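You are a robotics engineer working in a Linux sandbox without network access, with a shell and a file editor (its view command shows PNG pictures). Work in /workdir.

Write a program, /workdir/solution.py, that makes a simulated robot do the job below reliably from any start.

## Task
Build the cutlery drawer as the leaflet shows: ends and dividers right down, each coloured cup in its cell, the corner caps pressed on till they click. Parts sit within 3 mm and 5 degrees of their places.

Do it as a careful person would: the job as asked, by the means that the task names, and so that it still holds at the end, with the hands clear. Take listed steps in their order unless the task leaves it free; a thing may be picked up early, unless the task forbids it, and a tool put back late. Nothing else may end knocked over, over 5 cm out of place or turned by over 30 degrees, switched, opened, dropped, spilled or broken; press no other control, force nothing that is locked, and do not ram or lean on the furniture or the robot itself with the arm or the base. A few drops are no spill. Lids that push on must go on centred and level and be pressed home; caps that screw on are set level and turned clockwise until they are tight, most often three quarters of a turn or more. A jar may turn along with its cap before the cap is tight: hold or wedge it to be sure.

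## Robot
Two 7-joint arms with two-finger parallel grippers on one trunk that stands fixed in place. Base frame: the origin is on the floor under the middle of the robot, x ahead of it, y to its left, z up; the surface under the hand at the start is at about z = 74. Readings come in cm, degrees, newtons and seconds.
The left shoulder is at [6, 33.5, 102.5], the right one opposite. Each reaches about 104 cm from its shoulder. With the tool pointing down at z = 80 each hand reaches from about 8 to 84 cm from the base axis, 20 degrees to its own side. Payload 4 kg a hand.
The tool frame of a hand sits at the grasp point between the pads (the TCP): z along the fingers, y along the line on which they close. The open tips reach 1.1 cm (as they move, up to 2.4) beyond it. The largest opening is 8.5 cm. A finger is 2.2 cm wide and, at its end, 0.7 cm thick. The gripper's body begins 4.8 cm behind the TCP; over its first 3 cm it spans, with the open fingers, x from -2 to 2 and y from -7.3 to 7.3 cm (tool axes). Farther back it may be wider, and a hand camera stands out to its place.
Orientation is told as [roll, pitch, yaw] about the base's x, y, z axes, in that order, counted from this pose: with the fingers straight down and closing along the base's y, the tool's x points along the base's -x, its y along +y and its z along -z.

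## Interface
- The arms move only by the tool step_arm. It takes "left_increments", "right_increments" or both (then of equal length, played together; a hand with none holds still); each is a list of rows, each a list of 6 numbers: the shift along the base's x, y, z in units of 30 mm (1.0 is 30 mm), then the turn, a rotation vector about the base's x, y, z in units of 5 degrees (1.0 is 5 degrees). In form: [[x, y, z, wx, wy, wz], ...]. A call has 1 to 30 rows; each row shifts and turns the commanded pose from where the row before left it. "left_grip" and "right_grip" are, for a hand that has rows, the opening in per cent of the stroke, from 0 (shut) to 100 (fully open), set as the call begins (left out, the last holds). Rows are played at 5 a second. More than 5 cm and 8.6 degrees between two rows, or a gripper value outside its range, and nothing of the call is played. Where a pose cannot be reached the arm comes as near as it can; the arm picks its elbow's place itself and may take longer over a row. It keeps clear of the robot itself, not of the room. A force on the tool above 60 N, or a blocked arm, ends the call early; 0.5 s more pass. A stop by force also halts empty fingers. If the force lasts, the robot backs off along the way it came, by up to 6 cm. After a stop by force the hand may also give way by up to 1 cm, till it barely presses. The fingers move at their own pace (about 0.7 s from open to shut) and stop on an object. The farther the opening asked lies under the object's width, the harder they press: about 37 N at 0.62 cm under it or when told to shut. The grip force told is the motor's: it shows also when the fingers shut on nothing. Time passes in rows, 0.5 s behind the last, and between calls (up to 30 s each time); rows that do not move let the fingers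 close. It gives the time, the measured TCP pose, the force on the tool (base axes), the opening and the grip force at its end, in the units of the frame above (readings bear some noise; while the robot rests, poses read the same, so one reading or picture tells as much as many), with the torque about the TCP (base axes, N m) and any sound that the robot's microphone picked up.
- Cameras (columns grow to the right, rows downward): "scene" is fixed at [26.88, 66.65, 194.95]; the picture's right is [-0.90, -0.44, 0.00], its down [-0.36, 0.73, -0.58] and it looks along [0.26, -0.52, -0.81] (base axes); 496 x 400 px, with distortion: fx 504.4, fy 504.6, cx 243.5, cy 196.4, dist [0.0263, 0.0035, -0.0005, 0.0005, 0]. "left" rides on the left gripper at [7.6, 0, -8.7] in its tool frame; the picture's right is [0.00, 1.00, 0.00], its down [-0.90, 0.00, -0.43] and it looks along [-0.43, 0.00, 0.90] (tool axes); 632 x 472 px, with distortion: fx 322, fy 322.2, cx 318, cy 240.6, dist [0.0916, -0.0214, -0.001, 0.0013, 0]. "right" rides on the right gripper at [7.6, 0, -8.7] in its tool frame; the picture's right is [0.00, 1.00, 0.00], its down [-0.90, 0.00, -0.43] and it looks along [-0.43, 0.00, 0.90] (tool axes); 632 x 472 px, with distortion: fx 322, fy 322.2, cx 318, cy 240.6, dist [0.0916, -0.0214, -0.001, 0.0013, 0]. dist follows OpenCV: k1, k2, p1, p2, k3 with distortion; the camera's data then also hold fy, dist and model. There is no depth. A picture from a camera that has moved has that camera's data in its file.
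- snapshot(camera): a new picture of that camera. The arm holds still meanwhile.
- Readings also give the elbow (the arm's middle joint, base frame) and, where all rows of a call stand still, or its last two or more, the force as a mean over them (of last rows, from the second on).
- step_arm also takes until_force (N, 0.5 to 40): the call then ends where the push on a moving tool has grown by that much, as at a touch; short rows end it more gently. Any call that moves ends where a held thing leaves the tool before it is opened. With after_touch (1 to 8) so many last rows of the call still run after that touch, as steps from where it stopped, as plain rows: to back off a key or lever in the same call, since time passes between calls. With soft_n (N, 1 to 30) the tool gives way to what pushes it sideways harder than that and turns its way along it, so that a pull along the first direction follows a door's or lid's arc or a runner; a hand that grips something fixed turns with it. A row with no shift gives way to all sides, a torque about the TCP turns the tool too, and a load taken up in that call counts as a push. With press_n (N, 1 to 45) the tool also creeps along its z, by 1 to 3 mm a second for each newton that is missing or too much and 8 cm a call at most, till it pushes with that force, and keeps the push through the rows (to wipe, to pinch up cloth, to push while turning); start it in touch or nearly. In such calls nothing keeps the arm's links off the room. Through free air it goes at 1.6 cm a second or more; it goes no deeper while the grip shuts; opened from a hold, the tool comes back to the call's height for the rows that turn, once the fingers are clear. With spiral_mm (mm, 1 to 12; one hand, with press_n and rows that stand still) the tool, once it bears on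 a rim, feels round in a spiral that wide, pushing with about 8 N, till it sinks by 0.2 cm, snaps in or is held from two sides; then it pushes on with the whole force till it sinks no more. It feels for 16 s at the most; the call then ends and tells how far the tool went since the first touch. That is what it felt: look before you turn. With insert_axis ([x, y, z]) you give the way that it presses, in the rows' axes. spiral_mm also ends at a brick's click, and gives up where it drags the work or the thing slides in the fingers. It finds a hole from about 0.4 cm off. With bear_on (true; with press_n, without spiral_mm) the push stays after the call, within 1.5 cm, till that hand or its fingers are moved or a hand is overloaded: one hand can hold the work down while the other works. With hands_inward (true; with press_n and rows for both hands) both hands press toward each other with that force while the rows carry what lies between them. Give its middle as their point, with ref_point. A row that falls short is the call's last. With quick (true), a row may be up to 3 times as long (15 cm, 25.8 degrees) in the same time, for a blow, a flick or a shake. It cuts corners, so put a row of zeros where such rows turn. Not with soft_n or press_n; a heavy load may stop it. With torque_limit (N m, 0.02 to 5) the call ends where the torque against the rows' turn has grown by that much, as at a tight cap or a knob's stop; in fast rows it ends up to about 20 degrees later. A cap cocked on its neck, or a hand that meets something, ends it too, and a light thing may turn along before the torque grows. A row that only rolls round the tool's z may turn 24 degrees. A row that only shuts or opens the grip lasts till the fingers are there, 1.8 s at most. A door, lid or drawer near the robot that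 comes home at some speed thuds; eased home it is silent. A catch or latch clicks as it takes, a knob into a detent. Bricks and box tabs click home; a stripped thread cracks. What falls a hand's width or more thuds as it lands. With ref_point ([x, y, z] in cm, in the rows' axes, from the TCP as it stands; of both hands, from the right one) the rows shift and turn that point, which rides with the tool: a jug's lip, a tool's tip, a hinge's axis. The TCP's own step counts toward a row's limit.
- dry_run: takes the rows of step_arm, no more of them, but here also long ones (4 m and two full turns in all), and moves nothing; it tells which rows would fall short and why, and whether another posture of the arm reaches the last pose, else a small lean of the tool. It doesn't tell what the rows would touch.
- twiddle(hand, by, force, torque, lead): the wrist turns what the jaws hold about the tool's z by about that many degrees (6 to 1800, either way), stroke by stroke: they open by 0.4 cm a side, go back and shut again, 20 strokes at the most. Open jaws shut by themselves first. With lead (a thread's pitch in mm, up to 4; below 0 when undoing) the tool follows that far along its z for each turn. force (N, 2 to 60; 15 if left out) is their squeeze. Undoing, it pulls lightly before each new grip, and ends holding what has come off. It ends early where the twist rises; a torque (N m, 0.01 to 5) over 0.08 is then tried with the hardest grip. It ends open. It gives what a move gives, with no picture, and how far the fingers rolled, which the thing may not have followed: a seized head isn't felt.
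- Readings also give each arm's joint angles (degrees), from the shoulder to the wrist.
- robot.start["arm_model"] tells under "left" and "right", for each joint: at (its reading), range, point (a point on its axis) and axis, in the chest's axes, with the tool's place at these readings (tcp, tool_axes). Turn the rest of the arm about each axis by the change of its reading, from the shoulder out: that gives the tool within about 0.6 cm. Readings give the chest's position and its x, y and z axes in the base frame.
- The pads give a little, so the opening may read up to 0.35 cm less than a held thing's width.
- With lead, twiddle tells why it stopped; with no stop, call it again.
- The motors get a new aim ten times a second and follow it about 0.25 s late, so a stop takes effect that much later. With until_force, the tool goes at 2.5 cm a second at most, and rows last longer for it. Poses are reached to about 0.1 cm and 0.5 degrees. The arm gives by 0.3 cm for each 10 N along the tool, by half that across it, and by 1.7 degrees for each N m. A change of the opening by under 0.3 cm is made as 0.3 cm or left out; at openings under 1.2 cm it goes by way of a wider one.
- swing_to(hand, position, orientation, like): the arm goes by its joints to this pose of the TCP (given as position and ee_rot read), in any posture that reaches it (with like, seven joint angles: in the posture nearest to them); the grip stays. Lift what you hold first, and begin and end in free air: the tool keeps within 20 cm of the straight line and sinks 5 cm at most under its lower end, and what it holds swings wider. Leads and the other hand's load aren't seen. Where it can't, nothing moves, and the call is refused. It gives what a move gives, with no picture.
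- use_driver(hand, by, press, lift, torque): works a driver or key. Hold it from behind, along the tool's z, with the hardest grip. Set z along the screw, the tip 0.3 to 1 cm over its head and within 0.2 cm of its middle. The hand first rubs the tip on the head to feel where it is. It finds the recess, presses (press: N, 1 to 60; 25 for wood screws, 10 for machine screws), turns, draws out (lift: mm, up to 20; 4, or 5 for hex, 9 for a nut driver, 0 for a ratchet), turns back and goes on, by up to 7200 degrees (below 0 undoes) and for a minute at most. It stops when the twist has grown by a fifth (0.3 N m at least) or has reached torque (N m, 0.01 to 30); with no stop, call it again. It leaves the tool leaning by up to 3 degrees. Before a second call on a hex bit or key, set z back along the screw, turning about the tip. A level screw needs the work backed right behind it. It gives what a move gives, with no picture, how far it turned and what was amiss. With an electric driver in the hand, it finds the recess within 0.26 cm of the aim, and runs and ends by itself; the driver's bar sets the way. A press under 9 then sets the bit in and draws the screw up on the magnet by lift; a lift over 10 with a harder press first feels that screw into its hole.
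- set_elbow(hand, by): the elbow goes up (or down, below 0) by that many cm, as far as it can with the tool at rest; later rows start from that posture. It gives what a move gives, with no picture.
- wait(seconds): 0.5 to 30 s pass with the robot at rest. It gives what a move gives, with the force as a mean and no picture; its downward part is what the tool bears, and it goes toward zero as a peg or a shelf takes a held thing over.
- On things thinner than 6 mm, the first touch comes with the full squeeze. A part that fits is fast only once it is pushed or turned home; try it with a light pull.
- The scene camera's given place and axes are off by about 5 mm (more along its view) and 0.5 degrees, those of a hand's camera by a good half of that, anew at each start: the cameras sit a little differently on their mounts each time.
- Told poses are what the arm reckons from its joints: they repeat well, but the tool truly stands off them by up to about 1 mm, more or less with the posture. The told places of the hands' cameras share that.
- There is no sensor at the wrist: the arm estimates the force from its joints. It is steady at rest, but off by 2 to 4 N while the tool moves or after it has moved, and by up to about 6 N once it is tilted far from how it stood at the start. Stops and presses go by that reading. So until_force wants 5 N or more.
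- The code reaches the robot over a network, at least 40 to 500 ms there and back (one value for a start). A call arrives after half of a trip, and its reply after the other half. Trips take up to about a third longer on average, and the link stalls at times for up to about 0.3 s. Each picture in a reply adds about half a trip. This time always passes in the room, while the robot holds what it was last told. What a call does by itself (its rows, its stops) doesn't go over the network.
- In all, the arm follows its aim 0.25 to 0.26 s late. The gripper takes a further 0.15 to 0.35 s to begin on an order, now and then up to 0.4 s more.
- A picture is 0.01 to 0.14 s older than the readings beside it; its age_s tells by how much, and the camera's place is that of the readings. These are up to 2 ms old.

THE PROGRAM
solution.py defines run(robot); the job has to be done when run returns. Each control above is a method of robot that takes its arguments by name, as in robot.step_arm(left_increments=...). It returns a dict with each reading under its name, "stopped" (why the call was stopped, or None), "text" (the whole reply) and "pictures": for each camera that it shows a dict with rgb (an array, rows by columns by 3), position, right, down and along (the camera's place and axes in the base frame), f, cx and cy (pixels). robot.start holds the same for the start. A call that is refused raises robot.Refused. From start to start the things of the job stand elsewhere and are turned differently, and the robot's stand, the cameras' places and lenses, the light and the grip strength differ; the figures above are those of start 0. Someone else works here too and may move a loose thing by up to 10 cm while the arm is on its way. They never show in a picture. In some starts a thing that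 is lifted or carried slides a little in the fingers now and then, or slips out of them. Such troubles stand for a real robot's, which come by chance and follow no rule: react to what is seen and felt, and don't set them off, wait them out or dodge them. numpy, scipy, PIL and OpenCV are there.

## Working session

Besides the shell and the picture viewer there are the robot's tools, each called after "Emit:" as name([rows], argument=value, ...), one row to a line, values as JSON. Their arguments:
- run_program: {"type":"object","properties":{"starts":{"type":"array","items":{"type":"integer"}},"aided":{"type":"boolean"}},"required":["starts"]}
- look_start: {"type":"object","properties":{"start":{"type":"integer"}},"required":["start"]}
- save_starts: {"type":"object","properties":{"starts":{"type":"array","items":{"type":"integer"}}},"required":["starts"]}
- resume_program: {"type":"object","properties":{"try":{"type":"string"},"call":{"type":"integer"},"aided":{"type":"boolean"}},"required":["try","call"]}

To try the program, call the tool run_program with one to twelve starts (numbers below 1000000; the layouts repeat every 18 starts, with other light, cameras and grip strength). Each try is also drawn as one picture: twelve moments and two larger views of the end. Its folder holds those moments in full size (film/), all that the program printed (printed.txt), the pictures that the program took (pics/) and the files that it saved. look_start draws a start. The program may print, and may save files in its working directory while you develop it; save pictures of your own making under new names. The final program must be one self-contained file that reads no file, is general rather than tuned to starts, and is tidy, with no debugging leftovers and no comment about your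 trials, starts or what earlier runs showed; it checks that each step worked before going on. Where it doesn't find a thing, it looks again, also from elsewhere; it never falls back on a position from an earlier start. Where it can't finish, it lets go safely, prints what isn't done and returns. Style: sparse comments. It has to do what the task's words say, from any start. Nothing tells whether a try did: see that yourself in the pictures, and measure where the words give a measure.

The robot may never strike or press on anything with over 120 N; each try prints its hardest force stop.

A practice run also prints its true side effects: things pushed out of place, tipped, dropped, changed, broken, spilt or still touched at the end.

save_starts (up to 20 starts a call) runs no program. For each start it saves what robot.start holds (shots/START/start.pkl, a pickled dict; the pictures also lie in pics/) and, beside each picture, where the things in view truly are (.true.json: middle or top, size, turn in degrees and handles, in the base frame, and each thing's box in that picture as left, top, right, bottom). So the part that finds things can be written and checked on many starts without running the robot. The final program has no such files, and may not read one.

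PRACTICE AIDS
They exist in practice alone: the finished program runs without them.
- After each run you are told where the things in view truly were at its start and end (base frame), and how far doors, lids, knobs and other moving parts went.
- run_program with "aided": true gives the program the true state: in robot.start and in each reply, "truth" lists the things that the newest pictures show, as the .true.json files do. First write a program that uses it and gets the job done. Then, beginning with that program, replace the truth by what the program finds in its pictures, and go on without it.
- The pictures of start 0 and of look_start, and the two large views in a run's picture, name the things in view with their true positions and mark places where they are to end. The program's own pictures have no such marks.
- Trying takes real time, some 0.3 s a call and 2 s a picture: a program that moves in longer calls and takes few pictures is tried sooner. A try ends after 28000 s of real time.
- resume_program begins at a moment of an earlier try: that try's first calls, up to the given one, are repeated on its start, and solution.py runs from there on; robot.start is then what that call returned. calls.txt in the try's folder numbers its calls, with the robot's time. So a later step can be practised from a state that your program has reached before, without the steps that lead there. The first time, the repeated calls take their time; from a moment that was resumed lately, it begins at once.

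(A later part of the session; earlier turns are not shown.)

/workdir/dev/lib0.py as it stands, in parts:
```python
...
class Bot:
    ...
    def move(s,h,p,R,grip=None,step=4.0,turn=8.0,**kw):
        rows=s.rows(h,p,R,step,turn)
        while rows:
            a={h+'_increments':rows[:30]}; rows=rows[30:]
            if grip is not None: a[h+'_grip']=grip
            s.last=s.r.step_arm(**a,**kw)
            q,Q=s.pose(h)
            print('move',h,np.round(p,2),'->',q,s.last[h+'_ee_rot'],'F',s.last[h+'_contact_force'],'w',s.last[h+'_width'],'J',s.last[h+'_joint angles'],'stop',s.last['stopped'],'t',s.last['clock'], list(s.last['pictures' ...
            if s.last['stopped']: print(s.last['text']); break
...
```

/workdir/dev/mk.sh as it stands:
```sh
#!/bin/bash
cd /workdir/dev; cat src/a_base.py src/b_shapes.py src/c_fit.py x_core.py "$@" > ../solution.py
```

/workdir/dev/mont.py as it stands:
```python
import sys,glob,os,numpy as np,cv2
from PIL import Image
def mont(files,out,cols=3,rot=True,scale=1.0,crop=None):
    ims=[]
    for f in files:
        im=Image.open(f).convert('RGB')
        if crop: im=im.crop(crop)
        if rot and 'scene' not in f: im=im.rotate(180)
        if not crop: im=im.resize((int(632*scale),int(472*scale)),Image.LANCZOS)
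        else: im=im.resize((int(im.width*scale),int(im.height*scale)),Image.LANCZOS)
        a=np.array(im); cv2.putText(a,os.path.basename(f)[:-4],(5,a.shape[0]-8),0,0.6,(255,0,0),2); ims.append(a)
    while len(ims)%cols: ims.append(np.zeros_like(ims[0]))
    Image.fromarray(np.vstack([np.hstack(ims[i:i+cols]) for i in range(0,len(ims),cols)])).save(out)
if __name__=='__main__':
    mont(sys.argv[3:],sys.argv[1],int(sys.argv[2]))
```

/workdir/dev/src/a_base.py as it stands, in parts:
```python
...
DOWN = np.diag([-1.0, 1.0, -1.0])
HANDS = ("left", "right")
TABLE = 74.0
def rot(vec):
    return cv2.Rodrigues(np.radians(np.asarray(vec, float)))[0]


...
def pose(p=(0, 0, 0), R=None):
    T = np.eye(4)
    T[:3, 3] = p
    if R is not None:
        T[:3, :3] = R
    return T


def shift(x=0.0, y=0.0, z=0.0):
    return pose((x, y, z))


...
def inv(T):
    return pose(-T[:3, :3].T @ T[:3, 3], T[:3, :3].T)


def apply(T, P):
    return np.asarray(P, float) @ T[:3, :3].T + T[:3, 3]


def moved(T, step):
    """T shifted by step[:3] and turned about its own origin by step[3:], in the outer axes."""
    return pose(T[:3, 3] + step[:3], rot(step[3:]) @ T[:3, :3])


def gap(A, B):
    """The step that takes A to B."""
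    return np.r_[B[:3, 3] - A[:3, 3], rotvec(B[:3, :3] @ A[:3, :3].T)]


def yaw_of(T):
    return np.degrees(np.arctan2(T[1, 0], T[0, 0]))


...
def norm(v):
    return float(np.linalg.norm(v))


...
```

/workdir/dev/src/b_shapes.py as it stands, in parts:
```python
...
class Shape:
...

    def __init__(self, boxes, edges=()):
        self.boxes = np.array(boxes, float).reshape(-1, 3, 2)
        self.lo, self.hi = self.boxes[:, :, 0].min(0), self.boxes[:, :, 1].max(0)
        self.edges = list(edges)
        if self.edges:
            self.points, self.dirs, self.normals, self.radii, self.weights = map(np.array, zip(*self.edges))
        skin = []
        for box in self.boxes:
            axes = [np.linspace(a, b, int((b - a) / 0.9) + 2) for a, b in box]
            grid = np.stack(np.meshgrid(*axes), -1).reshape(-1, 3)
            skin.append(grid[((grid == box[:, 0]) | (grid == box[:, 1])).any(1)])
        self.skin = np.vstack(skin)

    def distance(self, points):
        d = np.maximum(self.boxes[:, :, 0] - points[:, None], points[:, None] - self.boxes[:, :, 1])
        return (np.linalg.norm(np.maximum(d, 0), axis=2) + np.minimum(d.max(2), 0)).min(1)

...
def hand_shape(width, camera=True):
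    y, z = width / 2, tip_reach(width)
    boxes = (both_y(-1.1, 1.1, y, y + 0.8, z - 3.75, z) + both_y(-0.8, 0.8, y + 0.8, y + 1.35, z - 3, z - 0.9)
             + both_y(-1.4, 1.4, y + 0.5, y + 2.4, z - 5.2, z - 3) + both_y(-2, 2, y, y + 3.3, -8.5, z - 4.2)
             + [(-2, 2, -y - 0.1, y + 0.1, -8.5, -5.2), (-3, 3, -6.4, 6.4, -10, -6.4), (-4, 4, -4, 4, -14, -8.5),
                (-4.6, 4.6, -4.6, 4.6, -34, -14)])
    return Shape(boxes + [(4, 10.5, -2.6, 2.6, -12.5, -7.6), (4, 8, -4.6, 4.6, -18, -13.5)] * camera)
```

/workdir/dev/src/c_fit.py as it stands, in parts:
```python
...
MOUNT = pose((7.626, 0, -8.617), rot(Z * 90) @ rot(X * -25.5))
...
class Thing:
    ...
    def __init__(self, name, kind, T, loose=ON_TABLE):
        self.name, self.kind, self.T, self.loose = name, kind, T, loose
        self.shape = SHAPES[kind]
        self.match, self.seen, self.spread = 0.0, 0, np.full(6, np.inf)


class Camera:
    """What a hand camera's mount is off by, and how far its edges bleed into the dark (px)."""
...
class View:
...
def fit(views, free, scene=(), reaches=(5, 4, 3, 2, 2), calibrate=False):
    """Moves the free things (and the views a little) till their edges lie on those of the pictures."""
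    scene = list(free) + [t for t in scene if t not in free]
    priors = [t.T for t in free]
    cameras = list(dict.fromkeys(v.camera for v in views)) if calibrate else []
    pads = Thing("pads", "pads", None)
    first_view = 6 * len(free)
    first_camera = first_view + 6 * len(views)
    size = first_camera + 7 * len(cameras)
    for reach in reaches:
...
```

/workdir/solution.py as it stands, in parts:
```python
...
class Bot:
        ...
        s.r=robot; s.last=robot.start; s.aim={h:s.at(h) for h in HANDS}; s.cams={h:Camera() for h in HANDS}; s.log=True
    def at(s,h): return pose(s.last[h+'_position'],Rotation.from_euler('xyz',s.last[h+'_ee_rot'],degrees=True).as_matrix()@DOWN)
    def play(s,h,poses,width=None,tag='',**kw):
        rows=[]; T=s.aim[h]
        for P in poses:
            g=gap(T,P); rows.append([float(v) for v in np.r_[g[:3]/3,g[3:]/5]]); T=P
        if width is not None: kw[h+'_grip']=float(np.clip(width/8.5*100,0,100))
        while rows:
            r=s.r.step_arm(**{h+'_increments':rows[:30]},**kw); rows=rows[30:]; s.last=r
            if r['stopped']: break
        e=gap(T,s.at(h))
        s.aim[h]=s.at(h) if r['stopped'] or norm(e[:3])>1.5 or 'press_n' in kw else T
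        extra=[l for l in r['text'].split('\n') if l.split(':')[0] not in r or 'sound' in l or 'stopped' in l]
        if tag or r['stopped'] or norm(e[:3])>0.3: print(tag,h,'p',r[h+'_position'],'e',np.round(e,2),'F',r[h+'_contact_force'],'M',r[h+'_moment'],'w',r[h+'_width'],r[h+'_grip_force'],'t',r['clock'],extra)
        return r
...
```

View /workdir/pics/z.png

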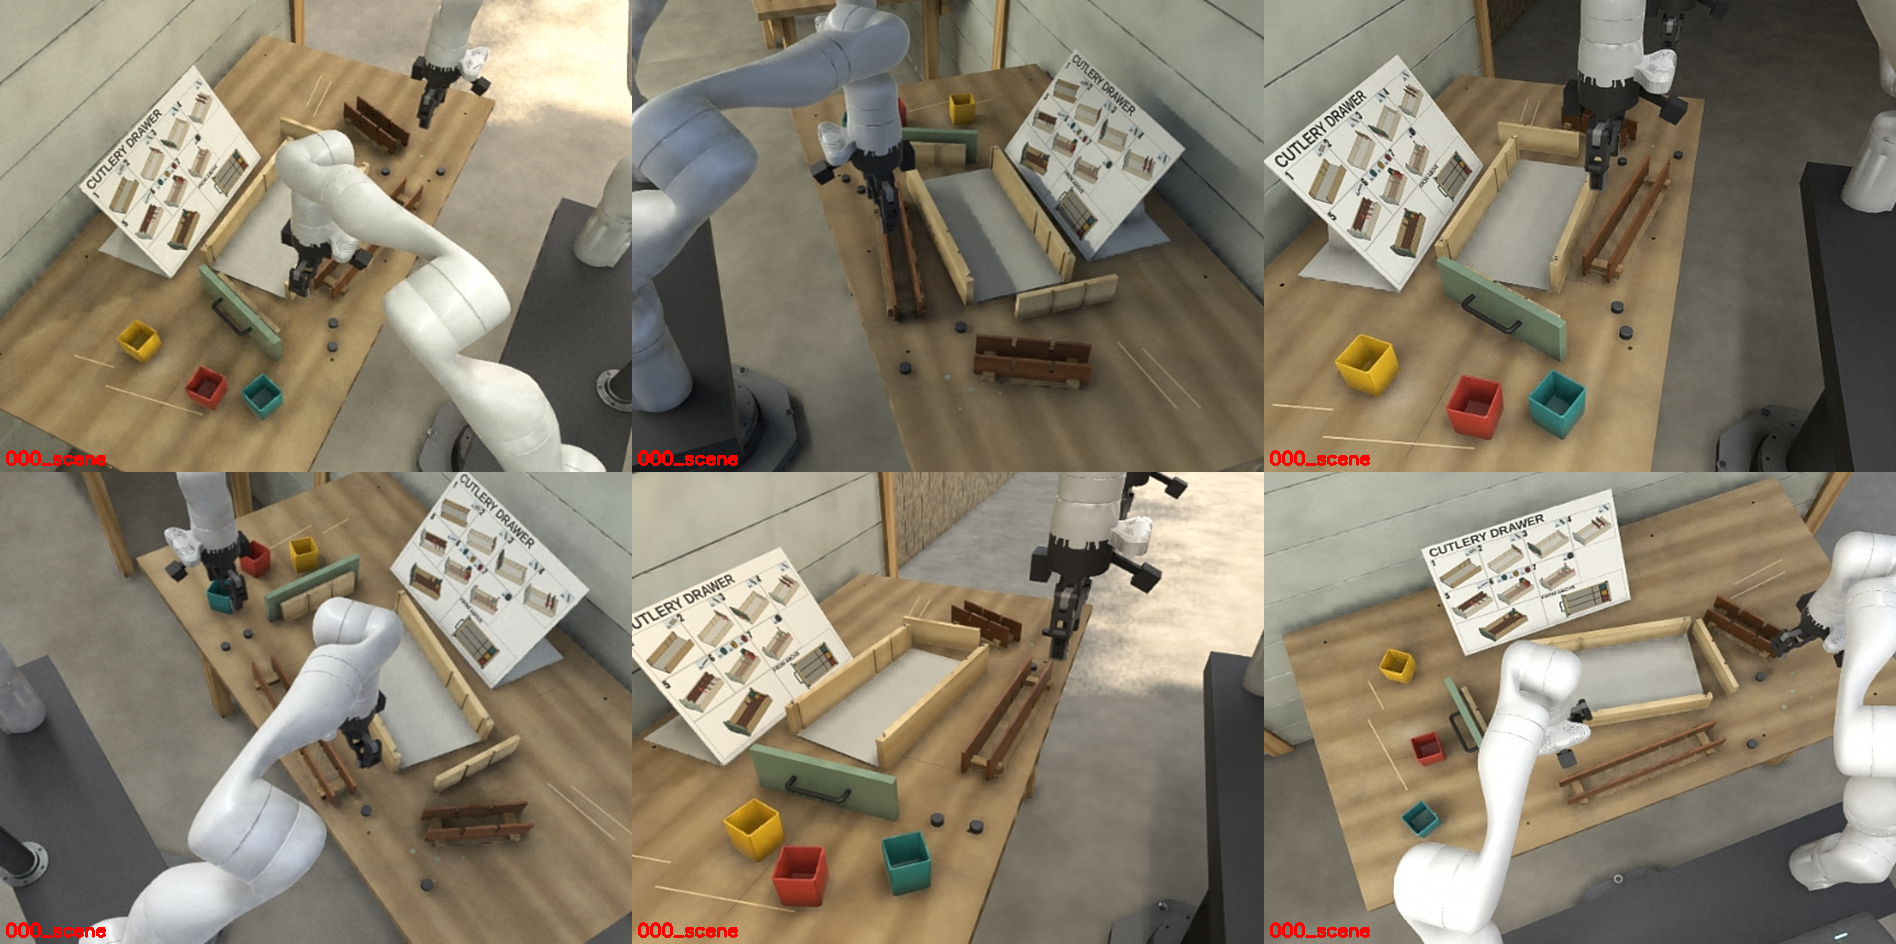

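```bash
cd /workdir/dev; python3 - <<'E'
import re
s=open('src/b_shapes.py').read()
s=s.replace('''    def __init__(self, boxes, edges=()):
        self.boxes = np.array(boxes, float).reshape(-1, 3, 2)''','''    def __init__(self, boxes, edges=()):
        self.boxes = np.array(boxes, float).reshape(-1, 3, 2)''')
s=s.replace('''            axes = [np.linspace(a, b, int((b - a) / 0.9) + 2) for a, b in box]
''','''            step = np.clip(np.prod(np.ptp(box, axis=1)) ** (1 / 3) / 4, 0.5, 2.0)
            axes = [np.linspace(a, b, int((b - a) / step) + 2) for a, b in box]
''')
s=s.replace('''        self.skin = np.vstack(skin)
''','''        self.skin = np.vstack(skin)
        self.middle = (self.lo + self.hi) / 2
        self.corners = np.array(list(itertools.product(*zip(self.lo, self.hi))))
''')
s=s.replace('''                (-4.6, 4.6, -4.6, 4.6, -34, -14)])''','''                (-6.6, -4, -2.2, 2.2, -13.5, -7.8), (-4.6, 4.6, -4.6, 4.6, -34, -14)])''')
open('src/b_shapes.py','w').write(s)
E
cat > src/e_arms.py <<'E'
# ---------------------------------------------------------------- the arms

SHOULDER = {"left": np.array([6.0, 33.5, 102.5]), "right": np.array([6.0, -33.5, 102.5])}
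SIDE = {"left": 1, "right": -1}
UPPER_ARM, FOREARM, WRIST, STRETCH, OPEN = 42.08, 31.43, 30.95, 72.6, 8.5
HAND_BALLS = np.array([(0, 3, -1, 3), (0, -3, -1, 3), (0, 3, -6, 4), (0, -3, -6, 4), (0, 0, -11, 5.5), (7.5, 0, -10, 4),
                       (-5, 0, -10, 3.5), (0, 0, -18, 5.5), (6, 0, -16, 4.5), (0, 0, -25, 5.5), (0, 0, -31, 6.5)])


class Trouble(Exception):
    pass


def tool_pose(p, twist=0.0, swing=(0, 0, 0)):
    return pose(p, rot(swing) @ rot(Z * twist) @ DOWN)


def twist_and_swing(T):
    axis = np.array([T[1, 2], -T[0, 2], 0.0])
    swing = axis / max(norm(axis), 1e-9) * np.degrees(np.arccos(np.clip(-T[2, 2], -1, 1)))
    return yaw_of(rot(-swing) @ T[:3, :3] @ DOWN), swing


def viewing(target, heading, elevation, distance, roll=0.0):
    """The tool pose whose camera has the target just clear of the fingers."""
    R = rot(Z * heading) @ rot(Y * (elevation - 64.5)) @ DOWN @ MOUNT[:3, :3] @ rot(Z * roll)
    return pose(np.asarray(target) + distance * (0.17 * R[:, 1] - R[:, 2]), R) @ inv(MOUNT)


def raised(T, height):
    return shift(z=height) @ T


def posture(hand, T):
    """With the elbow up: the shoulder-wrist distance, the wrist's bend, its roll from the stop, and the elbow."""
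    span = T[:3, 3] - WRIST * T[:3, 2] - SHOULDER[hand]
    length = norm(span)
    along = min(UPPER_ARM - 0.1, (UPPER_ARM ** 2 - FOREARM ** 2 + length ** 2) / (2 * length))
    up = Z - span * span[2] / length ** 2
    elbow = span * along / length + up / norm(up) * np.sqrt(UPPER_ARM ** 2 - along ** 2)
    back = (elbow - span) @ T[:3, :3] / norm(elbow - span)
    return length, np.degrees(np.arccos(-back[2])), np.degrees(np.arctan2(back[1], back[0])) % 360, SHOULDER[hand] + elbow


def strain(hand, T):
    """How awkward a pose is for an arm; infinite where it is out of reach."""
    length, bend, roll, _ = posture(hand, T)
    spare = 180 - abs(roll - 180)
    if not 26 < length < STRETCH or not 10 < bend < 112 or spare < 16:
        return np.inf
    return (max(0, length - 68) / 3) ** 2 + (max(0, 35 - bend) / 12) ** 2 + (max(0, 70 - spare) / 35) ** 2


def within_reach(hand, T):
    span = T[:3, 3] - WRIST * T[:3, 2] - SHOULDER[hand]
    excess = norm(span[:2]) - np.sqrt(max(STRETCH ** 2 - span[2] ** 2, 0))
    return shift(*(-span[:2] / norm(span[:2]) * max(excess, 0))) @ T


def balls(hand, T, elbow=None):
    """An arm as spheres: x, y, z and radius."""
    elbow = posture(hand, T)[3] if elbow is None else elbow
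    links = np.r_[np.linspace(T[:3, 3] - WRIST * T[:3, 2], elbow, 5)[1:], np.linspace(elbow, SHOULDER[hand], 5)[1:]]
    return np.r_[np.c_[apply(T, HAND_BALLS[:, :3]), HAND_BALLS[:, 3]], np.c_[links, np.full(len(links), 6.0)]]


def ball_gap(A, B):
    return (np.linalg.norm(A[:, None, :3] - B[:, :3], axis=2) - A[:, 3:] - B[:, 3]).min()


def clearance(points, things, most=3.0):
    """The least distance of the points from the things, if under `most`."""
    for thing in things:
        shape, corners = thing.shape, apply(thing.T, thing.shape.corners)
        near = points[points[:, 2] < corners[:, 2].max() + most]
        near = apply(inv(thing.T), near[((near > corners.min(0) - most) & (near < corners.max(0) + most)).all(1)])
        near = near[((near > shape.lo - most) & (near < shape.hi + most)).all(1)]
        if len(near):
            most = min(most, shape.distance(near).min())
        if most <= 0:
            break
    return most


def between(A, B, step, angle=8.0):
    change = gap(A, B)
    count = int(max(norm(change[:3]) / step, norm(change[3:]) / angle)) + 1
    return [moved(A, change * (i + 1) / count) for i in range(count)]


class Arm:
    """One arm, its camera and what it holds. Every move starts from the measured pose."""

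    def __init__(self, robot, hand, things):
        self.robot, self.hand, self.things = robot, hand, things
        self.camera, self.mate, self.load, self.hold = Camera(), None, None, None
        self.read(robot.start)

    def read(self, reply):
        hand = self.hand
        turned = Rotation.from_euler("xyz", reply[hand + "_ee_rot"], degrees=True).as_matrix()
        self.put(pose(reply[hand + "_position"], turned @ DOWN))
        self.width, self.force = reply[hand + "_width"], np.array(reply[hand + "_contact_force"])
        self.roll = 180 - SIDE[hand] * reply[hand + "_joint angles"][6]
        self.elbow = np.array(reply[hand + "_elbow"])
        self.heard = str(reply.get("heard", ""))

    def put(self, T):
        self.T = T
        if self.load:
            self.load.T = T @ inv(self.hold)

    def play(self, poses, width=None, **options):
        """Runs through the poses; tells whether something stopped the arm."""
        steps = [gap(A, B) for A, B in zip([self.T] + poses, poses)]
        rows = [[float(v) for v in np.r_[s[:3] / 3, s[3:] / 5]] for s in steps]
        if width is not None:
            options[self.hand + "_grip"] = float(np.clip(width / OPEN * 100, 0, 100))
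        held = self.width
        for first in range(0, len(rows), 30):
            reply = self.robot.step_arm(**{self.hand + "_increments": rows[first:first + 30]}, **options)
            self.read(reply)
            self.mate.read(reply)
            if reply["stopped"] or self.heard: dbg("   ", self.hand, reply["clock"], str(reply["stopped"])[:110], self.heard, self.force)  # dbg
            if self.load and width is None and self.width < held - 0.35:
                lost, self.load = self.load, None
                lost.lost = True
                raise Trouble(f"the {lost.name} slipped out")
            if reply["stopped"]:
                return True
            if norm(gap(self.T, poses[min(first + 30, len(rows)) - 1])[:3]) > 3:
                dbg("    short", [l for l in reply["text"].split("\n") if "row" in l], reply[self.hand + "_joint angles"])  # dbg
                break
        return False

    def line(self, goal, step=2.0, rest=1, **options):
        return self.play(between(self.T, goal, step) + [goal] * rest, **options)

    def grip(self, width):
        self.play([self.T] * 2, width)

    def look(self):
        picture = self.robot.snapshot(camera=self.hand)["pictures"][self.hand]
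        view = View(picture, self.camera, self.width)
        view.blockers = [(hand_shape(round(self.mate.width, 1)), self.mate.T, 0.3)]
        self.put(view.tool)
        return view

    def obstacles(self):
        return [t for t in self.things if t is not self.load and not t.lost]

    def room(self, poses, width):
        """How near the hand and its load come to the things, the table and the other arm."""
        local = hand_shape(round(width, 1)).skin
        if self.load:
            local = np.r_[local, apply(inv(self.hold), self.load.shape.skin[::3])]
        points = np.vstack([apply(T, local) for T in poses])
        mate = balls(self.mate.hand, self.mate.T, self.mate.elbow)
        apart = min(ball_gap(balls(self.hand, T), mate) for T in poses) - 1.5
        if self.load:
            apart = min(apart, ball_gap(np.c_[points[::7], np.zeros(len(points[::7]))], mate[:len(HAND_BALLS)]))
        return min(clearance(points, self.obstacles()), points[:, 2].min() - TABLE, apart)

    def route(self, goal, width):
        """Up, across and down, as low as is safe, with the wrist turning the way its stop allows."""
        (twist, swing), (last_twist, last_swing) = twist_and_swing(self.T), twist_and_swing(goal)
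        spin = last_twist - twist
        spin += 360 * round((posture(self.hand, goal)[2] - self.roll - spin) / 360)
        start, end = self.T[:3, 3], goal[:3, 3]
        near_ends = min(self.room([self.T], width), self.room([goal], width), 1.2) - 0.3
        for lift, inward in ((0, 0), (3, 0), (7, 0), (3, 10), (12, 0), (8, 10), (18, 0), (14, 12), (8, 22), (24, 8)):
            ends = np.array([start, end])
            ends[:, 2] = np.maximum(ends[:, 2], min(start[2], end[2]) + lift) if lift < 4 else max(start[2], end[2]) + lift - 3
            count = int(max((norm(ends[1] - ends[0]) + 2 * inward) / 4, (abs(spin) + norm(last_swing - swing)) / 8)) + 1
            across = [tool_pose(ends[0] + (ends[1] - ends[0]) * s - X * inward * np.sin(np.pi * s), twist + spin * s,
                                swing + (last_swing - swing) * s) for s in np.linspace(0, 1, count + 1)]
            across = [within_reach(self.hand, T) for T in across]
            up, down = between(self.T, across[0], 3), between(across[-1], goal, 3)
            if self.room(across[1:-1] or across, width) > min(2.0, near_ends + 2 * lift) and self.room(up + down, width) > near_ends:
                smooth = [T for A, B in zip(across, across[1:]) for T in between(A, B, 4.8, 8.5)]
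                return (up + up[-1:]) * (lift > 0) + smooth + ([across[-1]] + down) * (lift > 0) + [goal]
        return None

    def travel(self, goal, width=None):
        for _ in range(3):
            path = self.route(goal, max(self.width, width or 0))
            if path is None and not self.mate.load and not self.mate.parked():
                self.mate.park()
                path = self.route(goal, max(self.width, width or 0))
            if path is None:
                raise Trouble(f"the {self.hand} hand has no free way")
            if self.play(between(self.T, path[0], 4.8, 8.5) + path[1:], width, until_force=None) and not self.load:
                self.line(raised(self.T, 3))
            miss = gap(self.T, goal)
            if norm(miss[:3]) < 1.0 and norm(miss[3:]) < 3:
                return
            dbg("    travel miss", self.hand, miss, self.roll, posture(self.hand, goal)[:3])  # dbg
        raise Trouble(f"the {self.hand} hand does not get there")

    def parked(self):
        return norm(self.T[:3, 3] - (30, 58 * SIDE[self.hand], 106)) < 2

    def park(self):
        if not self.parked():
            spot = np.array([30, 58 * SIDE[self.hand], 106])
            goal = tool_pose(spot, 45 * SIDE[self.hand] + np.clip(self.roll, 70, 290))
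            path = self.route(goal, self.width)
            self.play(between(self.T, path[0], 4.8, 8.5) + path[1:] if path else between(self.T, raised(self.T, 8), 3))


E
sed -i 's/, width, until_force=None) and not self.load:/, width) and not self.load:/' src/e_arms.py
sed -i 's/self.match, self.seen, self.spread = 0.0, 0, np.full(6, np.inf)/self.match, self.seen, self.spread, self.lost = 0.0, 0, np.full(6, np.inf), False/' src/c_fit.py
cat > dbghead.py <<'E'
np.set_printoptions(precision=2, suppress=True, linewidth=200)
def dbg(*a): print(*[round(float(x), 2) if isinstance(x, (float, np.floating)) else x for x in a])
E
cat > e8.py <<'E'
def run(robot):
    things=[]
    arms={h:Arm(robot,h,things) for h in HANDS}
    arms['left'].mate,arms['right'].mate=arms['right'],arms['left']
    arms['right'].park()
    for h in HANDS:
        a=arms[h]; s=SIDE[h]
        for tgt,heading,el,d in (((64,s*12,78),s*15,58,44),((54,s*36,76),s*75,66,42),((62,s*30,76),180,88,43),((60,s*12,78),-s*90,60,44)):
            G=viewing(tgt,heading,el,d); a.travel(G,OPEN); a.look()
            dbg(h,G[:3,3],gap(a.T,G),a.roll,np.array(posture(h,G)[:3]),a.elbow-posture(h,G)[3])
        a.park()
E
cat src/a_base.py dbghead.py src/b_shapes.py src/c_fit.py src/e_arms.py e8.py > ../solution.py
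```

```text
(no output)
```

Emit:
run_program(starts=[0,3], aided=true)

```text
start 0: the program ran to its end; ended at 40 s after 19 calls; force stops 0; side effects: none; picture: runs/018_start0/film.png
truly, at the start (base frame, cm): drawer shell middle [71.0, -11.0, 78.1], turned -90.0 degrees; drawer back middle [77.4, -36.9, 77.3], turned -92.0 degrees; cutlery drawer front middle [67.7, 18.5, 78.6], turned -112.0 degrees; cross divider middle [66.4, -46.3, 77.2], turned -25.0 degrees; long divider middle [49.7, -13.0, 77.2], turned -100.0 degrees; cross divider middle [64.5, -50.4, 77.2], turned -25.0 degrees; long divider middle [54.1, -13.8, 77.2], turned -100.0 degrees; drawer cup middle [64.6, 35.3, 77.3], turned -90.0 degrees; drawer cup middle [82.0, 32.2, 77.3], turned -98.0 degrees; drawer cup middle [54.4, 32.4, 77.3], turned -111.0 degrees; corner cap middle [47.8, 15.5, 74.6], turned 176.0 degrees; corner cap middle [50.1, 10.3, 74.6], turned 159.0 degrees; corner cap middle [57.3, -35.9, 74.6], turned 12.0 degrees; corner cap middle [45.1, -41.8, 74.6], turned 98.0 degrees; long stand middle [51.9, -13.4, 75.0], turned -100.0 degrees; short stand middle [65.5, -48.4, 75.0], turned -25.0 degrees
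truly, at the end (base frame, cm): drawer shell middle [71.0, -11.0, 78.1], turned -90.0 degrees; drawer back middle [77.4, -36.9, 77.3], turned -92.0 degrees; cutlery drawer front middle [67.7, 18.5, 78.6], turned -112.0 degrees; cross divider middle [66.4, -46.3, 77.2], turned -25.0 degrees; long divider middle [49.7, -13.0, 77.2], turned -100.0 degrees; cross divider middle [64.5, -50.4, 77.2], turned -25.0 degrees; long divider middle [54.1, -13.8, 77.2], turned -100.0 degrees; drawer cup middle [64.6, 35.3, 77.3], turned -90.0 degrees; drawer cup middle [82.0, 32.2, 77.3], turned -98.0 degrees; drawer cup middle [54.4, 32.4, 77.3], turned -111.0 degrees; corner cap middle [47.8, 15.5, 74.6], turned 176.0 degrees; corner cap middle [50.1, 10.3, 74.6], turned 159.0 degrees; corner cap middle [57.3, -35.9, 74.6], turned 12.0 degrees; corner cap middle [45.1, -41.8, 74.6], turned 98.0 degrees
left [ 55.87   9.82 111.58] [ 0.13 -0.05 -0.01  0.23  0.   -0.06] 52.5 [65.97 91.75 42.56] [ 3.42  5.2  -0.85]
left [ 53.18  32.95 108.46] [-0.06  0.02  0.01 -0.03 -0.25  0.2 ] 80.3 [60.06 86.73 74.64] [ 0.46  3.83 -0.41]
left [ 52.64  30.   108.29] [ 0.03 -0.02  0.07  0.14  0.14 -0.21] 186.8 [ 48.54  52.43 187.13] [0.02 0.51 0.01]
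left [ 60.    19.24 111.85] [ 0.1   0.07  0.03  0.07 -0.08  0.22] 280.2 [ 68.36  99.89 283.16] [-0.16 -0.89  0.04]
right [ 55.87  -9.82 111.58] [ 0.03  0.02  0.02 -0.   -0.07  0.01] 297.5 [ 65.97  91.75 317.44] [ 7.92 -8.7  -3.84]
right [ 53.18 -32.95 108.46] [-0.08  0.05 -0.06 -0.31  0.3  -0.2 ] 266.2 [ 60.06  86.73 285.36] [  1.76 -11.13  -2.61]
right [ 52.64 -30.   108.29] [ 0.01 -0.05 -0.11 -0.43 -0.33 -0.08] 168.6 [ 48.54  52.43 172.87] [ 0.5  -2.82 -0.19]
right [ 60.   -19.24 111.85] [ 0.03  0.03  0.11  0.27 -0.18  0.14] 71.7 [68.36 99.89 76.84] [ 0.94 -3.02 -0.36]

start 3: the program ran to its end; ended at 45 s after 20 calls; force stops 0; side effects: none; picture: runs/018_start3/film.png
truly, at the start (base frame, cm): drawer shell middle [62.3, -11.9, 78.1], turned 78.0 degrees; drawer back middle [58.0, -35.5, 77.3], turned -90.0 degrees; cutlery drawer front middle [60.9, 21.9, 78.6], turned -85.0 degrees; cross divider middle [61.7, -44.2, 77.2], turned 33.0 degrees; long divider middle [37.8, -9.7, 77.2], turned -89.0 degrees; cross divider middle [64.1, -47.9, 77.2], turned 33.0 degrees; long divider middle [42.3, -9.6, 77.2], turned -89.0 degrees; drawer cup middle [60.1, 31.8, 77.3], turned -93.0 degrees; drawer cup middle [82.7, 31.7, 77.3], turned 141.0 degrees; drawer cup middle [45.0, 38.1, 77.3], turned 21.0 degrees; corner cap middle [36.6, 25.9, 74.6], turned -119.0 degrees; corner cap middle [59.1, 13.8, 74.6], turned 84.0 degrees; corner cap middle [50.4, -43.9, 74.6], turned 48.0 degrees; corner cap middle [35.7, -34.4, 74.6], turned -23.0 degrees; short stand middle [62.9, -46.0, 75.0], turned 33.0 degrees; long stand middle [40.1, -9.7, 75.0], turned -89.0 degrees
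truly, at the end (base frame, cm): drawer shell middle [62.3, -11.9, 78.1], turned 78.0 degrees; drawer back middle [58.0, -35.5, 77.3], turned -90.0 degrees; cutlery drawer front middle [60.9, 21.9, 78.6], turned -85.0 degrees; cross divider middle [61.7, -44.2, 77.2], turned 33.0 degrees; long divider middle [37.8, -9.7, 77.2], turned -89.0 degrees; cross divider middle [64.1, -47.9, 77.2], turned 33.0 degrees; long divider middle [42.3, -9.6, 77.2], turned -89.0 degrees; drawer cup middle [60.1, 31.8, 77.3], turned -93.0 degrees; drawer cup middle [82.7, 31.7, 77.3], turned 141.0 degrees; drawer cup middle [45.0, 38.1, 77.3], turned 21.0 degrees; corner cap middle [36.6, 25.9, 74.6], turned -119.0 degrees; corner cap middle [59.1, 13.8, 74.6], turned 84.0 degrees; corner cap middle [50.4, -43.9, 74.6], turned 48.0 degrees; corner cap middle [35.7, -34.4, 74.6], turned -23.0 degrees
left [ 55.87   9.82 111.58] [ 0.05  0.02  0.04  0.07 -0.03 -0.17] 48.1 [65.97 91.75 42.56] [ 1.92  3.18 -0.27]
left [ 53.18  32.95 108.46] [-0.02  0.05 -0.02  0.01 -0.07  0.32] 75.6 [60.06 86.73 74.64] [ 0.06  1.3  -0.11]
left [ 52.64  30.   108.29] [-0.05 -0.   -0.08  0.04 -0.15 -0.19] 185.1 [ 48.54  52.43 187.13] [ 0.03 -0.28  0.  ]
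left [ 60.    19.24 111.85] [-0.05 -0.01  0.11 -0.2  -0.18  0.  ] 276.3 [ 68.36  99.89 283.16] [-0.34 -3.18 -0.26]
right [ 55.87  -9.82 111.58] [ 0.1   0.15 -0.08 -0.09 -0.07  0.32] 319.3 [ 65.97  91.75 317.44] [-0.38  0.32  0.25]
right [ 53.18 -32.95 108.46] [-0.01  0.05 -0.03 -0.01  0.06 -0.35] 292.5 [ 60.06  86.73 285.36] [ 0.06  3.08 -0.13]
right [ 52.64 -30.   108.29] [-0.04 -0.06 -0.07 -0.17 -0.14  0.02] 179.1 [ 48.54  52.43 172.87] [-0.09  1.98 -0.08]
right [ 60.   -19.24 111.85] [-0.04  0.06  0.13 -0.07 -0.14  0.07] 91.3 [68.36 99.89 76.84] [-0.35  7.28 -1.47]
```

```bash
cd /workdir/dev; python3 mont.py ../pics/z.png 3 $(ls ../runs/*_start0/pics/*.png | grep -v '/003_start0' | grep -v scene | tail -9)
```

```text
(no output)
```

```bash
cd /workdir/dev; sed -i '/dbg(h,G/d' e8.py; cat src/a_base.py dbghead.py src/b_shapes.py src/c_fit.py src/e_arms.py e8.py > ../solution.py;  python3 mont.py ../pics/z.png 3 $(ls ../runs/018_start0/pics/*.png | grep -v scene | tail -9)
```

```text
(no output)
```

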